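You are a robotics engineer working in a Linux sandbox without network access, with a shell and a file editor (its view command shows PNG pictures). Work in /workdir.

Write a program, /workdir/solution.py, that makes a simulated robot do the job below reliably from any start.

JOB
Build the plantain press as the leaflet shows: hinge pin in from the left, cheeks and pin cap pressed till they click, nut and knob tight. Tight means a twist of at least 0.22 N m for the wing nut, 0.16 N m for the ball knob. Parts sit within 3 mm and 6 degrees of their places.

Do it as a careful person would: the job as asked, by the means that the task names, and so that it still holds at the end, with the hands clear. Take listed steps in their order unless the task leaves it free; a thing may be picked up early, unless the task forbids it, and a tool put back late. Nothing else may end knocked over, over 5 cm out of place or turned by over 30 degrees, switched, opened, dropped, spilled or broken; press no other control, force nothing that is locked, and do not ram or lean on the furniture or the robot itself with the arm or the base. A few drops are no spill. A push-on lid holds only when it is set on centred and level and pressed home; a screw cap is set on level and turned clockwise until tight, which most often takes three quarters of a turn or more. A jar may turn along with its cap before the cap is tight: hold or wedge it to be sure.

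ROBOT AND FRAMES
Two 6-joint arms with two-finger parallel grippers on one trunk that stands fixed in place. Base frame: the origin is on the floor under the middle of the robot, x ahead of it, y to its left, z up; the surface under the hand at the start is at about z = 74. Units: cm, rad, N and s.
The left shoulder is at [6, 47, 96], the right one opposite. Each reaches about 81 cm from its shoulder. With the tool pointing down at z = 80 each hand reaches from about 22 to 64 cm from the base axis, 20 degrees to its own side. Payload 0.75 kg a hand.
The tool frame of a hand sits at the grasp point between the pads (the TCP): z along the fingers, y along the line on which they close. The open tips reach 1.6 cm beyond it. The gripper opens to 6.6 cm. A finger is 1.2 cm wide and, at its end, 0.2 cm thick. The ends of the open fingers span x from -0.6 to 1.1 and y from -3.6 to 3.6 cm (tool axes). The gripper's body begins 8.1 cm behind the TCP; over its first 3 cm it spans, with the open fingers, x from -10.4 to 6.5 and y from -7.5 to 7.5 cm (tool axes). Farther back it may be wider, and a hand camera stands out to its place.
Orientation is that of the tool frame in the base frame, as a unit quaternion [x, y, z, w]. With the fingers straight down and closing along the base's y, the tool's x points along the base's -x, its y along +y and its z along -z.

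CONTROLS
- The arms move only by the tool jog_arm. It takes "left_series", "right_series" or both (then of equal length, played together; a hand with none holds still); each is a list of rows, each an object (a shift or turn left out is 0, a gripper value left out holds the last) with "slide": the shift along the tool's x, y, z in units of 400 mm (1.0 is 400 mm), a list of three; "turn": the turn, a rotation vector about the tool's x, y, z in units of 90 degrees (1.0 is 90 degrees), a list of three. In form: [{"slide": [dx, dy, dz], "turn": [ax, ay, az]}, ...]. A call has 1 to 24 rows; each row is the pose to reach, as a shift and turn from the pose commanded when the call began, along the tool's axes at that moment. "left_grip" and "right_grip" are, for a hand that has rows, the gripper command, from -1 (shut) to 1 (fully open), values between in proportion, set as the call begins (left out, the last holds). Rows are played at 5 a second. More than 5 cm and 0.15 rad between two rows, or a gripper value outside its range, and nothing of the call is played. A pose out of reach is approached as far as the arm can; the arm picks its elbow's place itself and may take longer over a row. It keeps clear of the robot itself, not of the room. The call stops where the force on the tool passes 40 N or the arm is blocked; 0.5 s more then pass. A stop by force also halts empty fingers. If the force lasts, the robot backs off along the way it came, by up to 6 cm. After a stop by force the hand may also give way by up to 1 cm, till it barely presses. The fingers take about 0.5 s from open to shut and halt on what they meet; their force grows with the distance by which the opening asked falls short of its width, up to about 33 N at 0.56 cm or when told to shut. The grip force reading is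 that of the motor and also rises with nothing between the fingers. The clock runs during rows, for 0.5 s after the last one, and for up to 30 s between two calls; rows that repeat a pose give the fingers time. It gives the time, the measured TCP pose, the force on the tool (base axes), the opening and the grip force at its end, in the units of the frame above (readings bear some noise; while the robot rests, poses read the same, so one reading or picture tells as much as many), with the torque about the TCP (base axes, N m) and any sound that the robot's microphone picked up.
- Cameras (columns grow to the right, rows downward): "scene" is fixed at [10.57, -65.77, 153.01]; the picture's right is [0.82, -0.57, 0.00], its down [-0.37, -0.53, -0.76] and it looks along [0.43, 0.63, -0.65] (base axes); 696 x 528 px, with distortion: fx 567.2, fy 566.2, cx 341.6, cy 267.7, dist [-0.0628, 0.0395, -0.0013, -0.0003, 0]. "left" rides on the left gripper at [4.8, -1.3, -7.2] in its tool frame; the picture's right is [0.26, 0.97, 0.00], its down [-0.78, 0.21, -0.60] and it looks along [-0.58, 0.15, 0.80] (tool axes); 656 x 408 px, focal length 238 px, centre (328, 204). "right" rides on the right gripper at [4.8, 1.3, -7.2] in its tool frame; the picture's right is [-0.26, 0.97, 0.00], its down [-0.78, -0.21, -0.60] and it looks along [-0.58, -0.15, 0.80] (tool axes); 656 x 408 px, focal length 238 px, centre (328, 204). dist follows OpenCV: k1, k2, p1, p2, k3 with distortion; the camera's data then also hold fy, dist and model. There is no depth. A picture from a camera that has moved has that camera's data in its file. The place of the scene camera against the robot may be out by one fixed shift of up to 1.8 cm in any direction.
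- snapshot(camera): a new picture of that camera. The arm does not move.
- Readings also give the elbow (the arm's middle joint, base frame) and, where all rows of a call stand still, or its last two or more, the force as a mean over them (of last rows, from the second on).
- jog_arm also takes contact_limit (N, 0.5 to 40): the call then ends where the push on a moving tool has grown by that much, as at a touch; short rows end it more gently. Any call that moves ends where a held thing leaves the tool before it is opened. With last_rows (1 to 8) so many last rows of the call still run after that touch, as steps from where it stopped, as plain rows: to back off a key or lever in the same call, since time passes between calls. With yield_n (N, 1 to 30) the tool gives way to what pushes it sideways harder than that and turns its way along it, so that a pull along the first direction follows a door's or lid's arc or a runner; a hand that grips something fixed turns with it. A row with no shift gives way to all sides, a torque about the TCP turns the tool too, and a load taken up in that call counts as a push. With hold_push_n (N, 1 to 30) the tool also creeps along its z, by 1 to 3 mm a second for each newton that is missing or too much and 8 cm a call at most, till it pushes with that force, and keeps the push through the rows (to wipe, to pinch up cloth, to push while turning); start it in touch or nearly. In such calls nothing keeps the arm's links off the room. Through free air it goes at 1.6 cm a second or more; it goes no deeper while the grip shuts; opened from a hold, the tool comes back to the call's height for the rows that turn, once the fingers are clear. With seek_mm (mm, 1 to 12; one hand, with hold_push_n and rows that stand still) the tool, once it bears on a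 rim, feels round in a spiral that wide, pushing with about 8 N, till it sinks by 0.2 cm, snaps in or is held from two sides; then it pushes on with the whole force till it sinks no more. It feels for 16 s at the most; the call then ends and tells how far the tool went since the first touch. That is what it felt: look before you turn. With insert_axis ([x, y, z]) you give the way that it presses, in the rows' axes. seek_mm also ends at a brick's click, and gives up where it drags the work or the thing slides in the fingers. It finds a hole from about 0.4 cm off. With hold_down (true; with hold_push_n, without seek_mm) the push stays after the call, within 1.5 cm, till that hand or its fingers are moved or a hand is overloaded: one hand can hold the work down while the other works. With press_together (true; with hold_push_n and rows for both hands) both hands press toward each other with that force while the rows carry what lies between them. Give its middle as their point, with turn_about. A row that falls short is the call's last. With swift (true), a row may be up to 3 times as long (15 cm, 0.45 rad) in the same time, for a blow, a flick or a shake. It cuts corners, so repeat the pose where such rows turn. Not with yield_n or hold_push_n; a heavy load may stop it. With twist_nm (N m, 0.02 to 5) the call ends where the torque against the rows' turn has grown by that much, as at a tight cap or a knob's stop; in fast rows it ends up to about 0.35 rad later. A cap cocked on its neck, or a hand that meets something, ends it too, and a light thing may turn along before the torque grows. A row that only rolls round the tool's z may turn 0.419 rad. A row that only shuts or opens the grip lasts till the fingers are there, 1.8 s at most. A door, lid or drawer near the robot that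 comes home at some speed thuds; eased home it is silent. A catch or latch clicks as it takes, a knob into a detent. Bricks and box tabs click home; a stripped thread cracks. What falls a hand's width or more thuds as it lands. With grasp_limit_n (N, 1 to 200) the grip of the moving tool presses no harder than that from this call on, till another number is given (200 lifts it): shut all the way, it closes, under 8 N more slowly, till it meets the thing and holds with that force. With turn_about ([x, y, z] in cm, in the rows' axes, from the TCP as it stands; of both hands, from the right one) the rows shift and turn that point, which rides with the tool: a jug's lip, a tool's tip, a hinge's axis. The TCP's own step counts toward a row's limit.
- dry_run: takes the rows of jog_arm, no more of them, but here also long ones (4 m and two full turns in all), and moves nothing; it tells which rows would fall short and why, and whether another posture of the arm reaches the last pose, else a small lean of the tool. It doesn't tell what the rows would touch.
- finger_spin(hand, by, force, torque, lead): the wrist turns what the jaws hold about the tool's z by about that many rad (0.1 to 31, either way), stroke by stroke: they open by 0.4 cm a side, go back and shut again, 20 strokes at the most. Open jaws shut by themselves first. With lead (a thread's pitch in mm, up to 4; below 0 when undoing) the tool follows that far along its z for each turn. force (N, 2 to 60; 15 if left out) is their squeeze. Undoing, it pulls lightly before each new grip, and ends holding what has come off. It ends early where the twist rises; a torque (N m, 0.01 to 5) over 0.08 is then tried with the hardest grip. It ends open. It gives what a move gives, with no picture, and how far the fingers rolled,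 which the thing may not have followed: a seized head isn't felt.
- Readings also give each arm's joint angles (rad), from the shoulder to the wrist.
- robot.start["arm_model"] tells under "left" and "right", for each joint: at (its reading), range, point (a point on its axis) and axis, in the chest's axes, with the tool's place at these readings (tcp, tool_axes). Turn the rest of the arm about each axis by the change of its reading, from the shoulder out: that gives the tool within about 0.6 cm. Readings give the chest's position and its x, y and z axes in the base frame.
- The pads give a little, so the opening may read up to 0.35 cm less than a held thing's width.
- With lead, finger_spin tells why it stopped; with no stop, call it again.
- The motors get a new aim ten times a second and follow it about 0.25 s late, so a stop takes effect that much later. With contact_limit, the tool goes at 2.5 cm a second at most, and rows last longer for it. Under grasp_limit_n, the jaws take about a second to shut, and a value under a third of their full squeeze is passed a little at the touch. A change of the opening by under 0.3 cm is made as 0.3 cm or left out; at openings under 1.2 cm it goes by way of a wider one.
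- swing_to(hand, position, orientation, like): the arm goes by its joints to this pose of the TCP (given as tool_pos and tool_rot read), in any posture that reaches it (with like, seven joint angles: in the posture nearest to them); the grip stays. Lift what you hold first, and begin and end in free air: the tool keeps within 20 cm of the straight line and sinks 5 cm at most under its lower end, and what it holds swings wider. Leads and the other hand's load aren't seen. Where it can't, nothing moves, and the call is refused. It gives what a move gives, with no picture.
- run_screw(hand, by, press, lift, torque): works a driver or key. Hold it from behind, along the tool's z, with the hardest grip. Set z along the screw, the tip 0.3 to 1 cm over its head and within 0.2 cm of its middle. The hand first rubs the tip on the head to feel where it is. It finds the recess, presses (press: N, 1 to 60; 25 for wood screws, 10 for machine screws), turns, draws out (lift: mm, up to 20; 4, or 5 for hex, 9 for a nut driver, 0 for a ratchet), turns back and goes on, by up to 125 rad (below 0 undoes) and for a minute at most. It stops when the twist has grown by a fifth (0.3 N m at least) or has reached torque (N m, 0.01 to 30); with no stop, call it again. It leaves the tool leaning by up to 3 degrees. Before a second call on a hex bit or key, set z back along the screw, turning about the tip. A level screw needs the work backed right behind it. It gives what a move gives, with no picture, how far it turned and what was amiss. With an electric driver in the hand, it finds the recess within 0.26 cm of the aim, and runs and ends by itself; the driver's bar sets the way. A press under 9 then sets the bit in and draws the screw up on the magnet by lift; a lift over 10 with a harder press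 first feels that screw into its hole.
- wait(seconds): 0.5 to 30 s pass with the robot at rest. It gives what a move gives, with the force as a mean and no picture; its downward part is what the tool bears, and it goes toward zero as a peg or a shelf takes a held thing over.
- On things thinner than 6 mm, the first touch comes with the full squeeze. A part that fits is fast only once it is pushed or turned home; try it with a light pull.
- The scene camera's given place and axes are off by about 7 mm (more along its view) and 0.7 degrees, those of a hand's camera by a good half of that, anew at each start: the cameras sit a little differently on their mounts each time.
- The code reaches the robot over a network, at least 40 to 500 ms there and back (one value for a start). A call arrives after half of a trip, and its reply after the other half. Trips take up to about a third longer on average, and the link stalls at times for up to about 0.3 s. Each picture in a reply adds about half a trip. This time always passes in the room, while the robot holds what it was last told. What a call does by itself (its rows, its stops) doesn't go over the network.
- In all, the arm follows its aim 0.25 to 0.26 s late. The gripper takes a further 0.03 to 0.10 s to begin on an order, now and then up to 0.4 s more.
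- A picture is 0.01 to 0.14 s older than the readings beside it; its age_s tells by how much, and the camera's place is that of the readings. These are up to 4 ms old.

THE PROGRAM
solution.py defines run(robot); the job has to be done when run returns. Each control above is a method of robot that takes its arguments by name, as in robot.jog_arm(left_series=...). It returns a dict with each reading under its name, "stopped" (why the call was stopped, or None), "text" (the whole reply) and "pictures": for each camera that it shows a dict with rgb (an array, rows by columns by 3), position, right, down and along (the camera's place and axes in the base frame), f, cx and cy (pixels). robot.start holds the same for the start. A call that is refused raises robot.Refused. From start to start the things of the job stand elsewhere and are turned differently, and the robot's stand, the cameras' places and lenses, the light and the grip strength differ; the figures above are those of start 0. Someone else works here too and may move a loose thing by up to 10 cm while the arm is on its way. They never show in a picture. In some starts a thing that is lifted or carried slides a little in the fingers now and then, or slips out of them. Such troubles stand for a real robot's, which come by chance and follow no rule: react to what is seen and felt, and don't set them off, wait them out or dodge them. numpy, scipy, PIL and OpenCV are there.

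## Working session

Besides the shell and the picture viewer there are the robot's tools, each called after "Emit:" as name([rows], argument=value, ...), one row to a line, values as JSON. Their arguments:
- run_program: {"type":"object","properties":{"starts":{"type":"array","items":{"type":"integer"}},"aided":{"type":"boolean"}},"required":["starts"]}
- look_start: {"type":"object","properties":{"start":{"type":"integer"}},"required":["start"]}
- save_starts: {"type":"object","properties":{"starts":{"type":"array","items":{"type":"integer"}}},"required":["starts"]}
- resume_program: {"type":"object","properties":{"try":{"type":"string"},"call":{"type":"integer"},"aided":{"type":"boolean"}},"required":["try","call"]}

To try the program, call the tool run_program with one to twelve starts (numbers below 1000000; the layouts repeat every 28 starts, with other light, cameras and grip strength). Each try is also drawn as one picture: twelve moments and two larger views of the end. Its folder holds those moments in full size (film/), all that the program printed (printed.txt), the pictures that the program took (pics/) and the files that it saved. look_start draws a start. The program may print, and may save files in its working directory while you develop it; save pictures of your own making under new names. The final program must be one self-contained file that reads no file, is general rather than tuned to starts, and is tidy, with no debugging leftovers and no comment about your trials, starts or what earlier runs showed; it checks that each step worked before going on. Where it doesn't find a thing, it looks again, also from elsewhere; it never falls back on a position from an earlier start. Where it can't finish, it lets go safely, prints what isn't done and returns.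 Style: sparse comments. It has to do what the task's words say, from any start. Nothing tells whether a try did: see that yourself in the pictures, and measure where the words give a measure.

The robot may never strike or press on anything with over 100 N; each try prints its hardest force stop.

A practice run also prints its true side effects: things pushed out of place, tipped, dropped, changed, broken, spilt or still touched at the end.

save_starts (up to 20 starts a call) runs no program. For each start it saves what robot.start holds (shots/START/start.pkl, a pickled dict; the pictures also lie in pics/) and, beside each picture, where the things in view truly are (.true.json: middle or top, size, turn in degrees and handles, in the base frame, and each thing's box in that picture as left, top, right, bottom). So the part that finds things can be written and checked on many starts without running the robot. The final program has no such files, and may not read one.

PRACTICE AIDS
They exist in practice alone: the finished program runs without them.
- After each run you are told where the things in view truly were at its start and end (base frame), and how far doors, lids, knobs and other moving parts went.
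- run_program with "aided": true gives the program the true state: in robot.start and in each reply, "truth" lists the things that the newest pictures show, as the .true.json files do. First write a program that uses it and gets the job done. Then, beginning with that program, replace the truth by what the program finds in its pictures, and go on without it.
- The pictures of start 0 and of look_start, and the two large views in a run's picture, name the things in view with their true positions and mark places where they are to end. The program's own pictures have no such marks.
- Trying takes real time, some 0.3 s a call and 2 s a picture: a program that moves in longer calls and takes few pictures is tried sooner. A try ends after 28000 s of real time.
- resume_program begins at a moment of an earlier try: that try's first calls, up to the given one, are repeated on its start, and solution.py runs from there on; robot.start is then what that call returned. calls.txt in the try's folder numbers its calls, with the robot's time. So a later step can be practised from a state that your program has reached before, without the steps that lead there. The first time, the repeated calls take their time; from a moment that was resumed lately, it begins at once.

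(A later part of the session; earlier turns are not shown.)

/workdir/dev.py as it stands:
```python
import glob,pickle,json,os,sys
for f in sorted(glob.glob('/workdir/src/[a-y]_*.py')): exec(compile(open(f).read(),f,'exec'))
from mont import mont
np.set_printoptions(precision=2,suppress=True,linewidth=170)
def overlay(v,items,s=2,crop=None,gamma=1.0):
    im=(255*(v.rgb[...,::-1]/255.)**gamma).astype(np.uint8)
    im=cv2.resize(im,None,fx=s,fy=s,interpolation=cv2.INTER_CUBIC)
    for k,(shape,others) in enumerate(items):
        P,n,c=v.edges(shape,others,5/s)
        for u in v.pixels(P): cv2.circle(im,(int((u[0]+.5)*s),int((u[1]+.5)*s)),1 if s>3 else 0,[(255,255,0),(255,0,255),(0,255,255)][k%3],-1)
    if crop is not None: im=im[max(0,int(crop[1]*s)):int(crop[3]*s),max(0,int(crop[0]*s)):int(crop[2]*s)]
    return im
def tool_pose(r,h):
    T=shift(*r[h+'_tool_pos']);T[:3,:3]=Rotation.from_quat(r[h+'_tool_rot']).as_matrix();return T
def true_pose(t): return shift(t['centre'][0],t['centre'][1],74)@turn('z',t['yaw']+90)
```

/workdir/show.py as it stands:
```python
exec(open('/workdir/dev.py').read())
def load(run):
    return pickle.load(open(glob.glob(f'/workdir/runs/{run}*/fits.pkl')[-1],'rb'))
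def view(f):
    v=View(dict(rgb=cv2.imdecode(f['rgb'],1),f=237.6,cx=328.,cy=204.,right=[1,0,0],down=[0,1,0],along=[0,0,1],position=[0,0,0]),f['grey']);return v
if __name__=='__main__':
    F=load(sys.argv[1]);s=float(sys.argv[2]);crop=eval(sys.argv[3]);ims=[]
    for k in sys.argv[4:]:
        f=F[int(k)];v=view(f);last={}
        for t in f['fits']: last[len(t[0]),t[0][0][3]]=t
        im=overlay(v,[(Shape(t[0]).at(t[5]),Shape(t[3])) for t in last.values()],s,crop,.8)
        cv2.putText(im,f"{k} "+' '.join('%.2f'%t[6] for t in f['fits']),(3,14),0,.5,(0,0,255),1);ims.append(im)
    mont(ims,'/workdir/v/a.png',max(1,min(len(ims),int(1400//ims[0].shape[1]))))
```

Emit:
run_program(starts=[56,57,58,59,60,61,62,63,64,65,66,67])

```text
start 56: the program ran to its end; ended at 1203 s after 614 calls; force stops 0; side effects: none; picture: runs/063_start56/film.png
truly, at the start (base frame, cm): press base middle [58.1, 11.1, 75.2], turned -87.0 degrees; lever stop middle [44.3, 41.8, 77.7], turned -89.0 degrees; cup mould middle [60.1, 30.2, 76.6], turned -89.0 degrees; punch middle [45.6, 29.9, 78.8], turned -89.0 degrees; press lever middle [48.5, -17.2, 78.1], turned -92.0 degrees; hinge pin middle [51.8, 38.9, 76.8], turned 1.0 degrees; thick washer middle [41.1, -8.4, 76.3], turned -92.0 degrees; hinge cheek middle [59.8, 44.7, 79.4], turned -89.0 degrees; hinge cheek middle [59.9, 38.7, 79.4], turned -89.0 degrees; pin cap middle [41.3, -1.9, 76.2], turned -2.0 degrees; wing nut middle [49.3, -3.7, 76.3], turned -92.0 degrees; ball knob middle [56.7, -5.4, 77.7], turned -92.0 degrees; lever board middle [49.1, -9.7, 75.4], turned -92.0 degrees; press board middle [52.5, 36.0, 75.4], turned -89.0 degrees
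truly, at the end (base frame, cm): press base middle [34.8, 10.2, 75.2], turned -90.0 degrees; lever stop middle [29.3, 10.1, 77.5], turned -150.0 degrees; cup mould middle [35.8, 10.1, 77.1], turned -110.0 degrees; punch middle [35.9, 10.2, 80.5], turned 174.0 degrees; press lever middle [33.8, 10.2, 81.8], turned -90.0 degrees; hinge pin middle [43.3, 10.3, 81.0], turned 179.0 degrees; thick washer middle [35.9, 10.2, 82.3], turned -70.0 degrees; hinge cheek middle [43.3, 12.9, 79.0], turned -89.0 degrees; hinge cheek middle [43.3, 7.7, 79.0], turned -89.0 degrees; pin cap middle [43.4, 5.9, 80.9], turned 1.0 degrees; wing nut middle [35.9, 10.2, 83.6], turned 177.0 degrees; ball knob middle [24.1, 10.2, 84.6], turned -52.0 degrees; press board middle [52.3, 36.0, 75.4], turned -89.0 degrees; lever board middle [49.1, -9.7, 75.4], turned -92.0 degrees

start 57: the program ran to its end; ended at 1227 s after 615 calls; force stops 0; side effects: none; picture: runs/063_start57/film.png
truly, at the start (base frame, cm): press base middle [55.8, 9.7, 75.2], turned -88.0 degrees; lever stop middle [45.8, 40.8, 77.7], turned -77.0 degrees; cup mould middle [63.6, 32.6, 76.6], turned -77.0 degrees; punch middle [49.5, 29.3, 78.8], turned -77.0 degrees; press lever middle [53.6, -23.8, 78.1], turned -103.0 degrees; hinge pin middle [53.8, 39.4, 76.8], turned 13.0 degrees; thick washer middle [48.1, -13.8, 76.3], turned -103.0 degrees; hinge cheek middle [60.3, 46.7, 79.4], turned -77.0 degrees; hinge cheek middle [61.7, 40.8, 79.4], turned -77.0 degrees; pin cap middle [49.6, -7.4, 76.2], turned -13.0 degrees; wing nut middle [57.0, -10.7, 76.3], turned -103.0 degrees; ball knob middle [64.0, -13.9, 77.7], turned -103.0 degrees; lever board middle [55.7, -16.6, 75.4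], turned -103.0 degrees; press board middle [55.0, 36.7, 75.4], turned -77.0 degrees
truly, at the end (base frame, cm): press base middle [37.0, 7.4, 75.2], turned -88.0 degrees; lever stop middle [31.5, 7.2, 77.5], turned -135.0 degrees; cup mould middle [38.1, 7.5, 77.1], turned -108.0 degrees; punch middle [38.1, 7.5, 80.5], turned 176.0 degrees; press lever middle [36.0, 7.4, 81.8], turned -88.0 degrees; hinge pin middle [45.6, 7.8, 80.9], turned -178.0 degrees; thick washer middle [38.1, 7.6, 82.3], turned -84.0 degrees; hinge cheek middle [45.4, 10.4, 79.0], turned -88.0 degrees; hinge cheek middle [45.6, 5.2, 79.0], turned -88.0 degrees; pin cap middle [45.7, 3.4, 80.9], turned 2.0 degrees; wing nut middle [38.1, 7.5, 83.6], turned -132.0 degrees; ball knob middle [26.3, 7.0, 84.6], turned -66.0 degrees; press board middle [54.9, 36.7, 75.4], turned -77.0 degrees; lever board middle [55.8, -16.5, 75.4], turned -103.0 degrees

start 58: the program ran to its end; ended at 1061 s after 609 calls; force stops 0; side effects: none; picture: runs/063_start58/film.png
truly, at the start (base frame, cm): press base middle [54.3, 10.0, 75.2], turned -97.0 degrees; lever stop middle [51.1, 44.0, 77.7], turned -110.0 degrees; cup mould middle [61.6, 27.4, 76.6], turned -110.0 degrees; punch middle [48.0, 32.3, 78.8], turned -110.0 degrees; press lever middle [58.7, -22.4, 78.1], turned -89.0 degrees; hinge pin middle [57.1, 38.5, 76.8], turned -20.0 degrees; thick washer middle [51.0, -14.0, 76.3], turned -89.0 degrees; hinge cheek middle [66.6, 41.1, 79.4], turned -110.0 degrees; hinge cheek middle [64.5, 35.4, 79.4], turned -110.0 degrees; pin cap middle [50.9, -7.5, 76.2], turned 1.0 degrees; wing nut middle [58.9, -8.9, 76.3], turned -89.0 degrees; ball knob middle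 [66.4, -10.3, 77.7], turned -89.0 degrees
truly, at the end (base frame, cm): press base middle [37.5, 6.8, 75.2], turned -97.0 degrees; cup mould middle [38.5, 6.8, 77.1], turned -134.0 degrees; punch middle [38.6, 6.7, 80.6], turned -103.0 degrees; press lever middle [36.5, 7.0, 81.8], turned -97.0 degrees; hinge pin middle [45.9, 5.8, 80.9], turned -7.0 degrees; thick washer middle [38.5, 6.8, 82.3], turned -79.0 degrees; hinge cheek middle [46.2, 8.3, 79.0], turned -97.0 degrees; hinge cheek middle [45.6, 3.2, 79.0], turned -97.0 degrees; pin cap middle [45.4, 1.4, 80.9], turned -7.0 degrees; wing nut middle [38.6, 6.7, 83.6], turned 144.0 degrees; ball knob middle [26.9, 8.2, 84.6], turned -76.0 degrees; press board middle [56.4, 35.7, 75.4], turned -109.0 degrees; lever board middle [58.6, -15.0, 75.4], turned -89.0 degrees

start 59: the program ran to its end; ended at 1371 s after 750 calls; force stops 0; side effects: none; picture: runs/063_start59/film.png
truly, at the start (base frame, cm): press base middle [51.7, 8.9, 75.2], turned -89.0 degrees; lever stop middle [56.1, 37.3, 77.7], turned -72.0 degrees; cup mould middle [74.5, 30.6, 76.6], turned -72.0 degrees; punch middle [60.7, 26.2, 78.8], turned -72.0 degrees; press lever middle [55.4, -22.5, 78.1], turned -69.0 degrees; hinge pin middle [64.1, 36.6, 76.8], turned 18.0 degrees; thick washer middle [45.3, -17.3, 76.3], turned -69.0 degrees; hinge cheek middle [70.1, 44.4, 79.4], turned -72.0 degrees; hinge cheek middle [71.9, 38.7, 79.4], turned -72.0 degrees; pin cap middle [42.9, -11.2, 76.2], turned 21.0 degrees; wing nut middle [51.0, -9.8, 76.3], turned -69.0 degrees; ball knob middle [58.5, -8.5, 77.7], turned -69.0 degrees; lever board middle [53.1, -15.4, 75.4], turned -69.0 degrees
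truly, at the end (base frame, cm): press base middle [36.3, 6.2, 75.2], turned -90.0 degrees; lever stop middle [30.8, 6.1, 77.5], turned -131.0 degrees; cup mould middle [37.4, 6.3, 77.1], turned -71.0 degrees; punch middle [37.4, 6.2, 80.5], turned 174.0 degrees; press lever middle [35.3, 6.2, 81.8], turned -90.0 degrees; hinge pin middle [44.8, 6.2, 80.9], turned -180.0 degrees; thick washer middle [37.4, 6.2, 82.3], turned -50.0 degrees; hinge cheek middle [44.8, 8.8, 79.0], turned -90.0 degrees; hinge cheek middle [44.8, 3.6, 79.0], turned -90.0 degrees; pin cap middle [44.9, 1.9, 80.9], turned 0.0 degrees; wing nut middle [37.4, 6.2, 83.6], turned 2.0 degrees; ball knob middle [25.6, 6.2, 84.6], turned -49.0 degrees; lever board middle [52.7, -15.5, 75.4], turned -68.0 degrees; press board middle [65.3, 34.1, 75.4], turned -72.0 degrees
Trouble: the nut is not where it was
Trouble: the fingers have missed the nut

start 60: the program ran to its end; ended at 1029 s after 592 calls; force stops 0; side effects: none; picture: runs/063_start60/film.png
truly, at the start (base frame, cm): press base middle [52.0, 10.4, 75.2], turned -97.0 degrees; lever stop middle [47.8, 44.8, 77.7], turned -102.0 degrees; cup mould middle [60.5, 29.9, 76.6], turned -102.0 degrees; punch middle [46.3, 32.9, 78.8], turned -102.0 degrees; press lever middle [53.2, -19.6, 78.1], turned -89.0 degrees; hinge pin middle [54.4, 40.3, 76.8], turned -12.0 degrees; thick washer middle [45.4, -11.2, 76.3], turned -89.0 degrees; hinge cheek middle [63.5, 44.1, 79.4], turned -102.0 degrees; hinge cheek middle [62.3, 38.3, 79.4], turned -102.0 degrees; pin cap middle [45.2, -4.7, 76.2], turned 2.0 degrees; wing nut middle [53.3, -6.0, 76.3], turned -89.0 degrees; ball knob middle [60.8, -7.4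, 77.7], turned -89.0 degrees; lever board middle [53.4, -12.0, 75.4], turned -89.0 degrees; press board middle [54.4, 37.3, 75.4], turned -102.0 degrees
truly, at the end (base frame, cm): press base middle [37.2, 9.5, 75.2], turned -97.0 degrees; cup mould middle [38.3, 9.4, 77.1], turned -136.0 degrees; punch middle [38.3, 9.4, 80.5], turned -103.0 degrees; press lever middle [36.2, 9.6, 81.8], turned -97.0 degrees; hinge pin middle [45.7, 8.4, 80.9], turned -7.0 degrees; thick washer middle [38.2, 9.3, 82.3], turned -98.0 degrees; hinge cheek middle [46.0, 11.0, 79.0], turned -97.0 degrees; hinge cheek middle [45.3, 5.8, 79.0], turned -97.0 degrees; pin cap middle [45.1, 4.1, 80.9], turned -7.0 degrees; wing nut middle [38.3, 9.4, 83.6], turned 169.0 degrees; ball knob middle [26.6, 10.7, 84.6], turned -56.0 degrees; press board middle [54.1, 37.4, 75.4], turned -102.0 degrees; lever board middle [53.4, -12.1, 75.4], turned -89.0 degrees

start 61: the program ran to its end; ended at 1196 s after 686 calls; force stops 0; side effects: none; picture: runs/063_start61/film.png
truly, at the start (base frame, cm): press base middle [60.1, 11.0, 75.2], turned -93.0 degrees; lever stop middle [50.7, 40.2, 77.7], turned -71.0 degrees; cup mould middle [69.2, 33.7, 76.6], turned -71.0 degrees; punch middle [55.5, 29.1, 78.8], turned -71.0 degrees; press lever middle [53.9, -22.6, 78.1], turned -82.0 degrees; hinge pin middle [58.7, 39.6, 76.8], turned 19.0 degrees; thick washer middle [45.1, -15.2, 76.3], turned -82.0 degrees; hinge cheek middle [64.6, 47.5, 79.4], turned -71.0 degrees; hinge cheek middle [66.5, 41.8, 79.4], turned -71.0 degrees; pin cap middle [44.2, -8.8, 76.2], turned 8.0 degrees; wing nut middle [52.4, -9.1, 76.3], turned -82.0 degrees; ball knob middle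 [60.0, -9.6, 77.7], turned -82.0 degrees; lever board middle [53.2, -15.1, 75.4], turned -82.0 degrees
truly, at the end (base frame, cm): press base middle [37.6, 6.1, 75.2], turned -94.0 degrees; lever stop middle [32.1, 6.5, 77.5], turned -134.0 degrees; cup mould middle [38.6, 6.1, 77.1], turned -95.0 degrees; punch middle [38.7, 6.1, 80.6], turned 170.0 degrees; press lever middle [36.6, 6.3, 81.8], turned -94.0 degrees; hinge pin middle [46.1, 5.6, 80.9], turned 176.0 degrees; thick washer middle [38.7, 6.1, 82.3], turned -75.0 degrees; hinge cheek middle [46.2, 8.2, 79.0], turned -94.0 degrees; hinge cheek middle [45.9, 3.0, 79.0], turned -93.0 degrees; pin cap middle [45.8, 1.2, 80.9], turned -4.0 degrees; wing nut middle [38.7, 6.1, 83.6], turned 162.0 degrees; ball knob middle [26.9, 6.9, 84.6], turned -28.0 degrees; press board middle [59.9, 36.9, 75.4], turned -71.0 degrees; lever board middle [53.1, -15.2, 75.4], turned -82.0 degrees

start 62: the program ran to its end; ended at 1014 s after 616 calls; force stops 0; side effects: none; picture: runs/063_start62/film.png
truly, at the start (base frame, cm): press base middle [55.7, 11.4, 75.2], turned -96.0 degrees; lever stop middle [42.4, 39.3, 77.7], turned -84.0 degrees; cup mould middle [59.0, 28.9, 76.6], turned -84.0 degrees; punch middle [44.6, 27.4, 78.8], turned -84.0 degrees; press lever middle [51.0, -21.8, 78.1], turned -80.0 degrees; hinge pin middle [50.1, 37.0, 76.8], turned 6.0 degrees; thick washer middle [42.0, -14.8, 76.3], turned -80.0 degrees; hinge cheek middle [57.5, 43.4, 79.4], turned -84.0 degrees; hinge cheek middle [58.2, 37.4, 79.4], turned -84.0 degrees; pin cap middle [40.8, -8.4, 76.2], turned 10.0 degrees; wing nut middle [49.0, -8.5, 76.3], turned -80.0 degrees; ball knob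 middle [56.6, -8.6, 77.7], turned -80.0 degrees; press board middle [51.0, 34.1, 75.4], turned -84.0 degrees; lever board middle [50.0, -14.4, 75.4], turned -80.0 degrees
truly, at the end (base frame, cm): press base middle [36.6, 6.0, 75.2], turned -95.0 degrees; lever stop middle [31.1, 6.5, 77.5], turned -135.0 degrees; cup mould middle [37.5, 6.0, 77.1], turned -91.0 degrees; punch middle [37.7, 6.0, 80.6], turned 169.0 degrees; press lever middle [35.5, 6.2, 81.8], turned -95.0 degrees; hinge pin middle [45.1, 5.3, 80.9], turned -5.0 degrees; thick washer middle [37.7, 6.0, 82.3], turned -77.0 degrees; hinge cheek middle [45.3, 7.8, 79.0], turned -95.0 degrees; hinge cheek middle [44.8, 2.6, 79.0], turned -95.0 degrees; pin cap middle [44.7, 0.9, 80.9], turned -5.0 degrees; wing nut middle [37.7, 6.0, 83.6], turned 168.0 degrees; ball knob middle [25.9, 7.1, 84.6], turned -33.0 degrees; press board middle [50.9, 34.2, 75.4], turned -84.0 degrees; lever board middle [50.0, -14.4, 75.4], turned -80.0 degrees

start 63: the program ran to its end; ended at 1129 s after 666 calls; force stops 0; side effects: none; picture: runs/063_start63/film.png
truly, at the start (base frame, cm): press base middle [54.7, 7.6, 75.2], turned -92.0 degrees; lever stop middle [49.1, 35.6, 77.7], turned -74.0 degrees; cup mould middle [67.3, 28.3, 76.6], turned -74.0 degrees; punch middle [53.4, 24.3, 78.8], turned -74.0 degrees; press lever middle [52.4, -23.9, 78.1], turned -106.0 degrees; hinge pin middle [57.1, 34.7, 76.8], turned 16.0 degrees; thick washer middle [47.4, -13.7, 76.3], turned -106.0 degrees; hinge cheek middle [63.3, 42.3, 79.4], turned -74.0 degrees; hinge cheek middle [65.0, 36.5, 79.4], turned -74.0 degrees; pin cap middle [49.1, -7.4, 76.2], turned -15.0 degrees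; wing nut middle [56.4, -11.0, 76.3], turned -106.0 degrees; ball knob middle [63.2, -14.5, 77.7], turned -106.0 degrees; lever board middle [54.8, -16.8, 75.4], turned -106.0 degrees
truly, at the end (base frame, cm): press base middle [36.3, 6.4, 75.2], turned -92.0 degrees; lever stop middle [30.8, 6.6, 77.5], turned -113.0 degrees; cup mould middle [37.3, 6.5, 77.1], turned -112.0 degrees; punch middle [37.4, 6.4, 80.6], turned 172.0 degrees; press lever middle [35.2, 6.5, 81.8], turned -92.0 degrees; hinge pin middle [44.8, 6.2, 80.9], turned 178.0 degrees; thick washer middle [37.4, 6.5, 82.3], turned -91.0 degrees; hinge cheek middle [44.9, 8.7, 79.0], turned -93.0 degrees; hinge cheek middle [44.7, 3.5, 79.0], turned -92.0 degrees; pin cap middle [44.6, 1.8, 80.9], turned -2.0 degrees; wing nut middle [37.4, 6.4, 83.6], turned 170.0 degrees; ball knob middle [25.6, 6.8, 84.6], turned -51.0 degrees; press board middle [58.2, 32.1, 75.4], turned -74.0 degrees; lever board middle [54.8, -16.8, 75.4], turned -106.0 degrees

start 64: the program ran to its end; ended at 976 s after 592 calls; force stops 0; side effects: none; picture: runs/063_start64/film.png
truly, at the start (base frame, cm): press base middle [57.8, 11.0, 75.2], turned -87.0 degrees; lever stop middle [38.8, 40.6, 77.7], turned -84.0 degrees; cup mould middle [55.5, 30.2, 76.6], turned -84.0 degrees; punch middle [41.1, 28.7, 78.8], turned -84.0 degrees; press lever middle [54.2, -18.8, 78.1], turned -84.0 degrees; hinge pin middle [46.6, 38.3, 76.8], turned 6.0 degrees; thick washer middle [45.6, -11.2, 76.3], turned -84.0 degrees; hinge cheek middle [54.0, 44.7, 79.4], turned -84.0 degrees; hinge cheek middle [54.6, 38.7, 79.4], turned -84.0 degrees; pin cap middle [44.9, -4.7, 76.2], turned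 6.0 degrees; wing nut middle [53.1, -5.4, 76.3], turned -84.0 degrees; ball knob middle [60.7, -6.1, 77.7], turned -84.0 degrees; press board middle [47.4, 35.4, 75.4], turned -84.0 degrees; lever board middle [53.7, -11.3, 75.4], turned -84.0 degrees
truly, at the end (base frame, cm): press base middle [36.2, 8.2, 75.2], turned -89.0 degrees; cup mould middle [37.2, 8.2, 77.1], turned -93.0 degrees; punch middle [37.3, 8.3, 80.6], turned 175.0 degrees; press lever middle [35.2, 8.3, 81.8], turned -89.0 degrees; hinge pin middle [44.7, 8.4, 80.9], turned 1.0 degrees; thick washer middle [37.3, 8.3, 82.3], turned -72.0 degrees; hinge cheek middle [44.7, 10.9, 79.0], turned -89.0 degrees; hinge cheek middle [44.7, 5.7, 79.0], turned -89.0 degrees; pin cap middle [44.8, 4.0, 80.9], turned 1.0 degrees; wing nut middle [37.3, 8.3, 83.6], turned 152.0 degrees; ball knob middle [25.5, 8.1, 84.6], turned -68.0 degrees; press board middle [47.4, 35.4, 75.4], turned -84.0 degrees; lever board middle [53.5, -11.5, 75.4], turned -84.0 degrees

start 65: the program ran to its end; ended at 1920 s after 939 calls; force stops 0; side effects: press lever is still touched; picture: runs/063_start65/film.png
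truly, at the start (base frame, cm): press base middle [55.2, 8.9, 75.2], turned -89.0 degrees; lever stop middle [48.8, 36.6, 77.7], turned -80.0 degrees; cup mould middle [66.2, 27.7, 76.6], turned -80.0 degrees; punch middle [52.0, 25.0, 78.8], turned -80.0 degrees; press lever middle [48.2, -22.6, 78.1], turned -117.0 degrees; hinge pin middle [56.7, 34.9, 76.8], turned 10.0 degrees; thick washer middle [45.2, -11.5, 76.3], turned -117.0 degrees; hinge cheek middle [63.6, 41.9, 79.4], turned -80.0 degrees; hinge cheek middle [64.7, 36.0, 79.4], turned -80.0 degrees; pin cap middle [48.1, -5.7, 76.2], turned -26.0 degrees; wing nut middle [54.6, -10.7, 76.3], turned -117.0 degrees; ball knob middle [60.7, -15.4, 77.7], turned -117.0 degrees; lever board middle [51.9, -16.0, 75.4], turned -117.0 degrees
truly, at the end (base frame, cm): press base middle [35.8, 8.4, 75.2], turned -90.0 degrees; lever stop middle [30.3, 8.5, 77.5], turned -130.0 degrees; cup mould middle [36.7, 8.5, 77.1], turned -130.0 degrees; punch middle [36.6, 8.6, 80.5], turned -165.0 degrees; press lever middle [44.3, 8.4, 86.2], turned -90.0 degrees; hinge pin middle [56.5, 35.0, 76.8], turned 11.0 degrees; thick washer middle [45.2, -11.5, 76.3], turned -117.0 degrees; hinge cheek middle [44.3, 11.0, 79.0], turned -90.0 degrees; hinge cheek middle [44.3, 5.8, 79.0], turned -90.0 degrees; pin cap middle [48.1, -5.7, 76.2], turned -26.0 degrees; wing nut middle [54.6, -10.7, 76.3], turned -117.0 degrees; ball knob middle [60.7, -15.4, 77.7], turned -117.0 degrees; lever board middle [51.9, -16.0, 75.4], turned -117.0 degrees; press board middle [57.6, 32.3, 75.4], turned -79.0 degrees
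Trouble: the lever does not go in
Trouble: the lever does not go in
Trouble: the lever does not go in
Trouble: the lever does not go in
Trouble: the lever does not go in
Trouble: the lever does not go in
[939 1920s v295] GAVE UP lever

start 66: the program ran to its end; ended at 1083 s after 638 calls; force stops 0; side effects: none; picture: runs/063_start66/film.png
truly, at the start (base frame, cm): press base middle [54.9, 12.4, 75.2], turned -88.0 degrees; lever stop middle [43.7, 40.3, 77.7], turned -81.0 degrees; cup mould middle [61.0, 31.0, 76.6], turned -81.0 degrees; punch middle [46.7, 28.6, 78.8], turned -81.0 degrees; press lever middle [53.7, -20.2, 78.1], turned -66.0 degrees; hinge pin middle [51.6, 38.5, 76.8], turned 9.0 degrees; thick washer middle [43.3, -15.7, 76.3], turned -66.0 degrees; hinge cheek middle [58.6, 45.3, 79.4], turned -81.0 degrees; hinge cheek middle [59.6, 39.4, 79.4], turned -81.0 degrees; pin cap middle [40.6, -9.7, 76.2], turned 25.0 degrees; wing nut middle [48.5, -7.8, 76.3], turned -66.0 degrees; ball knob middle [56.0, -6.1, 77.7], turned -66.0 degrees; lever board middle [51.0, -13.3, 75.4], turned -66.0 degrees; press board middle [52.6, 35.7, 75.4], turned -81.0 degrees; press leaflet middle [80.1, -12.0, 87.3], turned -91.0 degrees
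truly, at the end (base frame, cm): press base middle [37.8, 8.7, 75.2], turned -90.0 degrees; lever stop middle [32.3, 8.7, 77.5], turned -130.0 degrees; cup mould middle [38.8, 8.8, 77.1], turned -110.0 degrees; punch middle [38.9, 8.7, 80.6], turned 174.0 degrees; press lever middle [36.7, 8.7, 81.8], turned -90.0 degrees; hinge pin middle [46.3, 8.7, 80.9], turned 0.0 degrees; thick washer middle [38.9, 8.8, 82.3], turned -72.0 degrees; hinge cheek middle [46.3, 11.3, 79.0], turned -90.0 degrees; hinge cheek middle [46.3, 6.1, 79.0], turned -90.0 degrees; pin cap middle [46.3, 4.3, 80.9], turned 0.0 degrees; wing nut middle [38.9, 8.7, 83.6], turned 155.0 degrees; ball knob middle [27.1, 8.6, 84.6], turned -45.0 degrees; press board middle [52.5, 35.7, 75.4], turned -80.0 degrees; lever board middle [50.9, -13.4, 75.4], turned -66.0 degrees

start 67: the program ran to its end; ended at 1141 s after 622 calls; force stops 0; side effects: none; picture: runs/063_start67/film.png
truly, at the start (base frame, cm): press base middle [52.1, 11.1, 75.2], turned -82.0 degrees; lever stop middle [46.2, 40.7, 77.7], turned -90.0 degrees; cup mould middle [61.7, 28.6, 76.6], turned -90.0 degrees; punch middle [47.2, 28.7, 78.8], turned -90.0 degrees; press lever middle [53.3, -18.3, 78.1], turned -92.0 degrees; hinge pin middle [53.6, 37.6, 76.8], turned 0.0 degrees; thick washer middle [46.0, -9.5, 76.3], turned -92.0 degrees; hinge cheek middle [61.7, 43.1, 79.4], turned -90.0 degrees; hinge cheek middle [61.7, 37.1, 79.4], turned -90.0 degrees; pin cap middle [46.2, -3.0, 76.2], turned -2.0 degrees; wing nut middle [54.1, -4.8, 76.3], turned -92.0 degrees; ball knob middle [61.6, -6.6, 77.7], turned -92.0 degrees; press board middle [54.2, 34.7, 75.4], turned -90.0 degrees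; lever board middle [53.9, -10.8, 75.4], turned -92.0 degrees
truly, at the end (base frame, cm): press base middle [36.9, 9.8, 75.2], turned -83.0 degrees; lever stop middle [31.4, 9.1, 77.5], turned -154.0 degrees; cup mould middle [37.9, 10.0, 77.1], turned -103.0 degrees; punch middle [38.0, 10.0, 80.5], turned -179.0 degrees; press lever middle [35.9, 9.8, 81.8], turned -83.0 degrees; hinge pin middle [45.3, 11.0, 80.9], turned 7.0 degrees; thick washer middle [37.9, 10.0, 82.3], turned -85.0 degrees; hinge cheek middle [45.0, 13.5, 79.0], turned -82.0 degrees; hinge cheek middle [45.7, 8.3, 79.0], turned -82.0 degrees; pin cap middle [45.9, 6.7, 80.9], turned 7.0 degrees; wing nut middle [38.0, 10.0, 83.6], turned 166.0 degrees; ball knob middle [26.3, 8.5, 84.6], turned -64.0 degrees; press board middle [54.0, 34.7, 75.4], turned -90.0 degrees; lever board middle [53.7, -11.0, 75.4], turned -92.0 degrees
```

```bash
cd /workdir && awk '/DONE stop/{p=1} p' runs/063_start65/notes.txt | grep -v ' look ' | head -120 | cut -c1-170
```

```text
[177 355s v55] DONE stop
[177 355s v55] grip punch 0.26 0 0.31
[181 366s v56] find punch 0.9 [-0.01 -0.02  0.01  0.08 -0.08  0.25]
[183 369s v57] find punch 0.88 [-0.01 -0.05  0.01  0.22 -0.29  0.46]
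[185 375s v57] at grip [ 0.06  0.01  0.08  0.19  0.25 -0.09]
[186 376s v57] width 1.1
[188 380s v58] hold 0.8 7 1.1 [-0.04  0.01 -0.04  0.11 -0.23  0.05]
[188 380s v58] checkpoint got punch
[191 390s v59] hold 0.79 7 1.1 [-0.01  0.03 -0.11  0.89 -0.75  0.16]
[193 394s v60] hold 0.78 7 1.1 [-0.    0.04 -0.12  1.05 -1.2   0.09]
[195 397s v61] hold 0.81 7 1.1 [-0.01  0.03 -0.1   0.81 -0.7   0.2 ]
[196 400s v61] over 1.4 [0.11 0.06 1.66 0.22 0.3  0.02]
[198 402s v62] hold 0.81 7 1.1 [-0.01  0.02 -0.09  0.3  -0.65  0.06]
[198 402s v62] probe [-0.06 -0.14  1.12  0.1   0.98  0.15] [-2.3  2.3 -0.4]
[200 406s v63] hold 0.91 1 1.1 [-0.01  0.01 -0.09 -0.04 -0.64  0.15]
[200 406s v63] down [ 0.1  -0.07  0.04  0.28 -0.06  0.07] [-2.1  2.7  0. ]
[203 411s v64] find punch 0.84 [ -0.04  -0.07   0.11   0.02  -0.56 -89.68]
[203 411s v64] checkpoint in punch
[203 411s v64] checkpoint punch
[203 411s v64] DONE punch
[208 427s v65] grip lever 0.63 24 4.44
[212 438s v66] find lever 0.99 [-0.06 -0.02 -0.01  0.09 -0.14 -0.13]
[214 441s v67] find lever 0.98 [-0.06 -0.02 -0.    0.14 -0.13 -0.18]
[216 446s v67] at grip [-0.01  0.04  0.05 -0.2  -0.23 -0.23]
[217 448s v67] width 3.56
[219 452s v68] hold 1.0 1 3.56 [-0.03  0.   -0.06 -0.4   0.21  0.5 ]
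[222 463s v69] hold 0.98 1 3.56 [-0.03 -0.01 -0.05  0.05  0.11  0.27]
[224 467s v70] hold 0.99 1 3.56 [-0.02 -0.01 -0.06 -0.08  0.1   0.3 ]
[226 470s v71] hold 0.99 1 3.56 [-0.01 -0.01 -0.07  0.    0.14  0.32]
[230 477s v72] find lever 0.41 [-10.87   4.05  -3.21  -5.66   7.27  92.85]
[230 477s v72] grip lever 7.1 0 3.65
[236 498s v73] find lever 0.55 [-10.82   4.73  -3.45  -0.     0.36  92.16]
[238 501s v74] find lever 0.46 [-10.79   4.78  -3.42  -0.22   0.65  91.86]
[240 507s v74] at grip [-0.03  0.01  0.   -0.32 -0.18 -0.27]
[241 509s v74] width 3.54
[243 512s v75] hold 0.45 12 3.54 [ 0.17  0.02 -0.01 -0.32  6.99 -0.63]
[243 512s v75] checkpoint got lever
[246 523s v76] hold 0.41 12 3.54 [ 0.13  0.01 -0.01 -0.23  7.48 -0.75]
[248 526s v77] hold 0.42 12 3.54 [ 0.19  0.01 -0.   -0.28  7.18 -0.59]
[250 530s v78] hold 0.43 12 3.54 [-0.29  0.   -0.03  0.43  6.55 -0.6 ]
[256 542s v78] over 4.3 [-0.01  0.13  4.55  0.25  0.1  -0.01]
[258 544s v79] hold 0.41 12 3.54 [ 0.08  0.01 -0.02 -0.09  6.83 -0.53]
[258 544s v79] probe [-0.02  0.1   4.34  0.21  0.1  -0.11] [-3.1  3.3  0.4]
[260 551s v80] hold 0.43 12 3.54 [ 0.09  0.01 -0.02 -0.13  6.6  -0.49]
[260 551s v80] stir [ 0.01  0.16  4.33  0.06  0.02 -0.17] [ 1.2 -1.2  4.6]
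[262 554s v81] hold 0.43 12 3.54 [-0.26 -0.01 -0.03  0.34  6.01 -0.35]
[264 557s v82] hold 0.42 12 3.54 [ 0.08  0.02 -0.02 -0.08  6.47 -0.47]
[266 561s v82] over 4.3 [ 0.03 -0.04  4.46 -0.17 -0.27 -0.11]
[268 563s v83] hold 0.41 12 3.54 [ 0.13  0.01 -0.02 -0.17  6.59 -0.46]
[268 563s v83] probe [ 0.08 -0.05  4.27 -0.17 -0.24 -0.07] [-1.7  2.8  3.4]
[270 570s v84] hold 0.42 12 3.54 [ 0.1   0.01 -0.03 -0.19  6.5  -0.29]
[270 570s v84] stir [-0.06  0.06  4.35  0.19  0.09 -0.42] [-1.8  1.9  3.9]
[272 573s v85] hold 0.41 12 3.54 [ 0.06  0.01 -0.02 -0.07  6.65 -0.34]
[274 576s v86] hold 0.43 12 3.54 [-0.25  0.   -0.04  0.42  6.13 -0.35]
[277 583s v86] over 4.3 [ 0.18 -0.    4.47 -0.1   0.07  0.02]
[279 585s v87] hold 0.42 12 3.54 [ 0.04  0.01 -0.03 -0.13  6.61 -0.31]
[279 585s v87] probe [ 0.15 -0.02  4.27 -0.13  0.18  0.1 ] [-2.2  2.1  1.3]
[281 592s v88] hold 0.43 12 3.54 [-0.2   0.   -0.04  0.32  5.95 -0.22]
[281 592s v88] stir [ 0.12  0.05  4.29 -0.    0.33 -0.01] [0.4 0.  3.6]
[283 595s v89] hold 0.44 12 3.54 [-0.19 -0.   -0.05  0.35  5.6  -0.14]
[285 598s v90] hold 0.41 12 3.54 [ 0.06  0.01 -0.03 -0.15  6.27 -0.22]
[289 606s v90] over 4.3 [-0.12 -0.09  4.44 -0.3   0.12  0.28]
[291 608s v91] hold 0.43 12 3.54 [ 0.05  0.01 -0.03 -0.15  6.38 -0.21]
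[291 608s v91] probe [-0.18 -0.08  4.29 -0.17  0.29  0.19] [-1.1  2.3  1.9]
[293 615s v92] hold 0.41 12 3.54 [-0.24  0.   -0.04  0.33  6.12 -0.23]
[293 615s v92] stir [-0.15 -0.01  4.32  0.09  0.35 -0.24] [-1.1  0.2  5.7]
[295 618s v93] hold 0.42 12 3.54 [-0.24  0.   -0.03  0.32  6.38 -0.25]
[297 620s v94] hold 0.43 12 3.54 [ 0.06  0.01 -0.02 -0.09  6.61 -0.24]
[299 625s v94] over 4.3 [ 0.05 -0.16  4.51 -0.14 -0.02  0.11]
[301 628s v95] hold 0.39 12 3.54 [ 0.25  0.02 -0.03 -0.5   6.56 -0.23]
[301 628s v95] probe [ 0.01 -0.19  4.26 -0.08  0.1   0.28] [-2.3  2.6  2.3]
[303 634s v96] hold 0.42 12 3.54 [ 0.08  0.01 -0.03 -0.15  6.43 -0.2 ]
[303 634s v96] stir [ 0.04 -0.13  4.25  0.04  0.01  0.11] [ 1.4 -1.3  4.2]
[305 637s v97] hold 0.42 12 3.54 [ 0.01  0.01 -0.03 -0.02  6.58 -0.21]
[307 640s v98] hold 0.38 12 3.54 [ 0.06  0.01 -0.03 -0.12  6.56 -0.14]
[312 650s v98] over 4.3 [-0.    0.06  4.43 -0.17 -0.31 -0.23]
[314 652s v99] hold 0.41 12 3.54 [ 0.11  0.02 -0.03 -0.25  6.56 -0.17]
[314 652s v99] probe [ 0.01 -0.04  4.26 -0.31 -0.31 -0.13] [-0.6  0.1  2.2]
[316 659s v100] hold 0.42 12 3.54 [ 0.24  0.02 -0.03 -0.5   6.83 -0.14]
[316 659s v100] stir [ 0.02  0.06  4.3  -0.02 -0.25 -0.48] [-0.5  0.6  5.2]
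[318 662s v101] hold 0.41 12 3.54 [ 0.03  0.01 -0.03 -0.02  6.91 -0.17]
[320 666s v102] hold 0.41 12 3.54 [ 0.02  0.01 -0.03 -0.    6.92 -0.22]
[322 670s v102] over 4.3 [ 0.31  0.06  4.58  0.09 -0.25 -0.03]
[324 672s v103] hold 0.42 12 3.54 [-0.23  0.   -0.03  0.35  6.54 -0.16]
[324 672s v103] probe [ 0.24  0.04  4.26  0.21 -0.09 -0.04] [ 0.4 -0.1  2.6]
[326 679s v104] hold 0.43 12 3.54 [ 0.07  0.01 -0.03 -0.19  7.1  -0.17]
[326 679s v104] stir [ 0.24  0.08  4.26  0.12 -0.11 -0.11] [ 1.6 -2.8  5.2]
[328 682s v105] hold 0.42 12 3.54 [-0.24  0.   -0.04  0.37  6.41 -0.19]
[330 685s v106] hold 0.44 12 3.54 [ 0.25  0.02 -0.03 -0.48  6.77 -0.09]
[335 696s v106] over 4.3 [-0.24 -0.12  4.44 -0.47  0.33  0.14]
[337 698s v107] hold 0.44 12 3.54 [-0.24 -0.   -0.05  0.27  6.56 -0.22]
[337 698s v107] probe [-0.29 -0.18  4.31 -0.53  0.26  0.32] [-0.5  0.5  3.2]
[339 704s v108] hold 0.42 12 3.54 [ 0.13  0.02 -0.03 -0.31  6.93 -0.16]
[339 704s v108] stir [-0.34 -0.11  4.32 -0.29  0.25  0.16] [ 1.1 -0.1  3.4]
[341 707s v109] hold 0.41 12 3.54 [ 0.05  0.01 -0.03 -0.08  6.81 -0.13]
[342 711s v109] TROUBLE the lever does not go in
[342 711s v109] checkpoint trouble lever 0
[346 720s v109] checkpoint got lever
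[348 725s v110] hold 0.44 12 3.54 [ 0.07  0.01 -0.02 -0.14  7.62 -0.32]
[350 729s v111] hold 0.42 12 3.54 [ 0.17  0.01 -0.02 -0.34  7.26 -0.18]
[352 732s v112] hold 0.4 12 3.54 [ 0.19  0.02 -0.03 -0.4   7.18 -0.13]
[353 735s v112] over 4.3 [ 0.01 -0.06  4.52 -0.18  0.38  0.39]
[355 738s v113] hold 0.42 12 3.54 [-0.23  0.   -0.04  0.25  6.34 -0.1 ]
[355 738s v113] probe [ 0.06 -0.01  4.27  0.13  0.41  0.22] [-3.7  5.1  0.6]
[357 744s v114] hold 0.42 12 3.54 [ 0.26  0.02 -0.04 -0.52  6.43  0.03]
[357 744s v114] stir [ 0.02  0.03  4.28  0.34  0.56 -0.19] [-1.9  3.2  2.9]
[359 748s v115] hold 0.42 12 3.54 [-0.24  0.   -0.04  0.34  6.29  0.02]
[361 750s v116] hold 0.41 12 3.54 [ 0.03  0.01 -0.04 -0.09  6.44  0.02]
[367 762s v116] over 4.3 [ 0.03 -0.12  4.48 -0.05  0.01  0.18]
[369 765s v117] hold 0.42 12 3.54 [ 0.03  0.01 -0.04 -0.13  6.58 -0.01]
[369 765s v117] probe [ 0.06 -0.15  4.25 -0.07  0.02  0.14] [0.  0.9 0.6]
[371 771s v118] hold 0.41 12 3.54 [ 0.15  0.02 -0.03 -0.35  6.68  0.04]
[371 771s v118] stir [ 0.06 -0.11  4.25  0.17 -0.07 -0.22] [-1.8  3.6  5.4]
[373 774s v119] hold 0.42 12 3.54 [ 0.07  0.01 -0.05 -0.22  6.7  -0.06]
[375 777s v120] hold 0.41 12 3.54 [ 0.22  0.02 -0.04 -0.46  6.74  0.03]
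[381 789s v120] over 4.3 [ 0.22 -0.01  4.42  0.13 -0.25 -0.13]
[383 791s v121] hold 0.4 12 3.54 [ 0.16  0.02 -0.04 -0.31  6.53  0.05]
[383 791s v121] probe [ 0.24 -0.05  4.23  0.06 -0.33 -0.13] [-3.3  2.6  3. ]
[385 798s v122] hold 0.42 12 3.54 [ 0.13  0.02 -0.04 -0.4   6.98  0.  ]
[385 798s v122] stir [ 0.22  0.04  4.25  0.29 -0.03 -0.36] [-1.3  1.1  4.7]
```

```bash
cd /workdir && awk '/DONE washer/{p=1} p' runs/063_start59/notes.txt | grep -v ' look ' | head -70 | cut -c1-190; grep -c TROUBLE runs/063*/notes.txt
```

```text
[396 654s v119] DONE washer
[396 654s v119] grip nut 4.82 24 0.76
[400 662s v120] find nut 0.75 [-0.02  0.01  0.   -0.01 -0.02  0.07]
[402 664s v121] find nut 0.67 [ 0.02  0.   -0.   -0.01  0.03 -0.06]
[409 675s v121] at grip [-0.1  -0.18 -0.15  0.59  0.12 -0.12]
[410 676s v121] width 1.69
[412 680s v122] hold 0.74 7 1.69 [ 0.1   0.    0.07 -0.34 -0.96 -0.05]
[412 680s v122] checkpoint got nut
[414 685s v123] hold 0.62 7 1.69 [ 0.09 -0.02  0.12 -0.04 -0.85  0.54]
[414 685s v123] find punch 0.88 [ -0.09   0.06   0.     0.02  -0.06 -90.16]
[416 688s v124] hold 0.62 9 1.69 [-0.02 -0.06  0.58  0.05 -2.33  0.32]
[416 688s v124] find punch 0.84 [ -0.04   0.14   0.     0.02  -0.09 -90.26]
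[418 690s v125] hold 0.68 7 1.69 [-0.06 -0.05  0.56 -0.13 -0.2   0.38]
[419 692s v125] over 1.5 [ 0.02  0.01  1.61  0.01  0.17 -0.1 ]
[421 693s v126] hold 0.65 7 1.69 [-0.06 -0.05  0.56 -0.35  0.24  0.5 ]
[421 693s v126] probe [-0.09 -0.01  1.28 -0.5   0.52 -0.36] [2.3 3.8 1. ]
[423 696s v127] hold 0.63 1 1.69 [-0.05 -0.05  0.55 -0.44  0.39  0.43]
[423 696s v127] down [ 0.    0.02  1.17  0.38 -0.05  0.25] [5.8 7.7 2.5]
[426 699s v128] find nut 0.08 [  0.28  -0.08   0.67  -1.44   1.16 -42.64]
[426 699s v128] TROUBLE the nut is not where it was
[426 699s v128] checkpoint trouble nut 0
[436 717s v129] spot nut 0 0.53 [39.77  1.64 77.27]
[444 753s v131] study 0.61 [ 0.2 -1.  -0.1] 0.60 [ 0.1 -1.  -0.1] 0.05 [-0.2 -1.   0. ] 0.59 [ 0.2 -1.  -0.1] 0.08 [-0.8 -0.6  0.1] 0.15 [ 0.2 -1.  -0.1]
[444 753s v131] locate nut 0 0.58 [ 39.55   2.69  77.38  85.96 -53.44  58.77]
[444 753s v131] spot nut 0 0.38 [39.91  1.81 77.85]
[444 753s v131] spot nut 0 0.3 [27.27  2.89 78.38]
[444 753s v131] turning nut 14.2 right [  39.83    0.61   78.07 -105.44   92.49   48.05] 3.87 49
[447 780s v132] find nut 0.54 [  1.55  -3.56  -5.22  85.73 -53.55  58.39]
[449 783s v133] find nut 0.53 [  1.56  -3.56  -5.23  85.86 -53.19  58.09]
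[451 787s v133] at grip [-0.09 -0.06 -0.08  0.19 -0.12  0.16]
[452 789s v133] width 1.51
[453 790s v133] TROUBLE the fingers have missed the nut
[453 790s v133] checkpoint trouble nut 1
[464 811s v134] spot nut 0 0.74 [38.2  -7.03 74.87]
[473 847s v136] study 0.50 [ 0.5 -0.9 -0. ] 0.54 [ 0.5 -0.9  0. ] 0.52 [ 0.5 -0.9 -0. ] 0.27 [ 0.6 -0.8 -0.1] 0.50 [ 0.5 -0.9 -0. ] 0.16 [ 0.2 -1.   0.1]
[473 847s v136] locate nut 0 0.55 [ 37.78  -6.14  74.89  83.02 -73.19 105.35]
[473 847s v136] spot nut 0 0.42 [37.42 -8.02 75.26]
[473 847s v136] spot nut 0 0.38 [40.45 -6.07 75.32]
[473 847s v136] turning nut 12.03 right [  38.97   -8.26   75.46  -74.85 -127.74  -23.6 ] 3.81 -35
[477 874s v137] find nut 0.77 [ -0.24 -12.38  -7.7   82.99 -72.92 104.87]
[479 876s v138] find nut 0.73 [ -0.23 -12.4   -7.67  83.11 -72.52 104.67]
[486 886s v138] at grip [ 0.27  0.16 -0.18 -0.37  0.11 -0.52]
[487 888s v138] width 3.84
[489 892s v139] hold 0.63 7 3.84 [-0.18 -0.03  0.15  0.98  0.67 -0.8 ]
[489 892s v139] rest nut 0.9 [ 28.03 -15.98  74.02   0.94  -0.81 -38.28] [  28.37  -16.68   76.39 -120.9    69.8    63.17]
[493 907s v140] hold 0.53 12 3.84 [-0.17 -0.03  0.13  0.65  0.47 -0.61]
[496 913s v140] put [-0.05 -0.13 -0.06  0.03  0.06  0.15] [-2.3 -2.7  4.8]
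[503 928s v141] spot nut 0 0.47 [ 27.64 -15.79  75.55]
[512 964s v143] study 0.15 [-0.2  0.   1. ] 0.54 [ 0. -0.  1.] 0.55 [0. 0. 1.] 0.52 [0. 0. 1.] 0.50 [ 0.  -0.1  1. ] 0.28 [ 0.1 -0.7  0.7]
[512 964s v143] locate nut 0 0.55 [  27.66  -15.67   74.02   -0.41   -1.07 -171.14]
[512 964s v143] spot nut 0 0.44 [ 27.52 -15.93  75.32]
[512 964s v143] spot nut 0 0.36 [ 27.52 -15.49  74.54]
[512 964s v143] grip nut 1.07 24 1.03
[516 989s v144] find nut 0.71 [ -10.65  -21.93   -8.59   -0.2    -1.1  -171.46]
[518 991s v145] find nut 0.72 [ -10.62  -21.95   -8.59   -0.24   -1.07 -171.54]
[519 994s v145] at grip [ 0.12 -0.    0.11  0.06  0.05  0.17]
[520 995s v145] width 1.69
[522 999s v146] hold 0.7 7 1.69 [-0.17  0.02 -0.2  -0.24 -1.15 -0.62]
[522 999s v146] checkpoint got nut
[524 1005s v147] hold 0.56 12 1.69 [-0.3  -0.04  0.21 -0.15 -0.68 -0.07]
[524 1005s v147] find punch 0.91 [ -0.09   0.1    0.     0.04  -0.09 -90.26]
[526 1007s v148] hold 0.55 12 1.69 [-0.31 -0.05  0.22 -0.04 -0.67 -0.06]
[526 1007s v148] find punch 0.9 [ -0.04   0.15   0.     0.04  -0.11 -90.34]
[528 1010s v149] hold 0.52 12 1.69 [-0.3  -0.05  0.21 -0.07 -0.64 -0.17]
[534 1018s v149] over 1.5 [ 0.02  0.07  1.67  0.19  0.38 -0.05]
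[536 1020s v150] hold 0.62 9 1.69 [-0.29 -0.05  0.21 -0.07 -0.52 -0.17]
[536 1020s v150] probe [ 0.   -0.15  0.85  1.3  -0.04 -0.47] [0.  1.8 0.6]
[538 1022s v151] hold 0.64 1 1.69 [-0.3  -0.05  0.21 -0.09 -1.07 -0.  ]
[538 1022s v151] down [ 0.01  0.    0.48 -0.06 -0.64 -0.36] [5.7 8.  0.9]
[541 1025s v152] find nut 0.7 [ -0.04   0.17   0.42  -0.01   0.16 159.8 ]
runs/063_start56/notes.txt:0
runs/063_start57/notes.txt:0
runs/063_start58/notes.txt:0
runs/063_start59/notes.txt:2
runs/063_start60/notes.txt:0
runs/063_start61/notes.txt:0
runs/063_start62/notes.txt:0
runs/063_start63/notes.txt:0
runs/063_start64/notes.txt:0
runs/063_start65/notes.txt:6
runs/063_start66/notes.txt:0
runs/063_start67/notes.txt:0
```

```bash
cd /workdir && python3 show.py 063_start65 1 None 71 72 73 74 75 79 >/dev/null; grep -h "find lever" runs/063_start6[0-4]/notes.txt | awk 'NR<24' | cut -c1-120
```

```text
[197 337s v64] find lever 1.0 [-0.02 -0.01 -0.    0.03 -0.04 -0.09]
[199 340s v65] find lever 0.99 [-0.04 -0.01 -0.    0.06  0.06 -0.16]
[220 377s v70] find lever 0.99 [-11.17   4.76  -3.53   0.07   0.15  90.  ]
[226 396s v71] find lever 1.0 [-11.17   4.78  -3.56   0.02   0.06  89.95]
[228 398s v72] find lever 1.0 [-11.18   4.77  -3.59   0.02  -0.14  90.07]
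[266 455s v83] find lever 0.95 [ 0.   -0.05 -0.11 -0.09 -0.32  0.06]
[469 813s v128] find lever 0.99 [ 0.04  0.15 -0.    0.02  0.01 -1.61]
[485 846s v133] find lever 0.88 [ 0.02  0.23 -0.01  0.04  0.05 -1.95]
[487 849s v134] find lever 0.89 [ 0.02  0.24 -0.02  0.11  0.06 -2.11]
[489 851s v135] find lever 0.9 [ 0.06  0.22 -0.03  0.18  0.09 -1.77]
[491 853s v136] find lever 0.89 [ 0.06  0.23 -0.04  0.23  0.1  -1.35]
[493 855s v137] find lever 0.9 [ 0.06  0.27 -0.05  0.2   0.1  -1.51]
[572 998s v141] find lever 0.92 [ 0.04  0.29 -0.05  0.21  0.09 -2.6 ]
[576 1002s v143] find lever 0.99 [ 0.03  0.28 -0.05  0.23  0.08 -2.48]
[590 1022s v145] find lever 0.95 [ 0.03 -0.   -0.05  0.23  0.06  0.33]
[244 428s v75] find lever 1.0 [-0.   -0.01 -0.02  0.06 -0.08 -0.09]
[246 431s v76] find lever 1.0 [-0.02 -0.   -0.01  0.07 -0.09 -0.17]
[262 460s v81] find lever 1.0 [-11.25   4.72  -3.6   -0.43  -0.05  90.14]
[268 478s v82] find lever 1.0 [-11.25   4.73  -3.59  -0.4   -0.11  90.2 ]
[270 481s v83] find lever 1.0 [-11.27   4.72  -3.58  -0.4   -0.16  90.16]
[314 551s v96] find lever 0.95 [ 0.05 -0.12 -0.07  0.07  0.06  0.28]
[554 964s v145] find lever 0.89 [ 0.02  0.22  0.    0.01  0.01 -2.1 ]
[570 998s v150] find lever 0.9 [ 0.07  0.21 -0.01  0.02  0.07 -1.6 ]
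```

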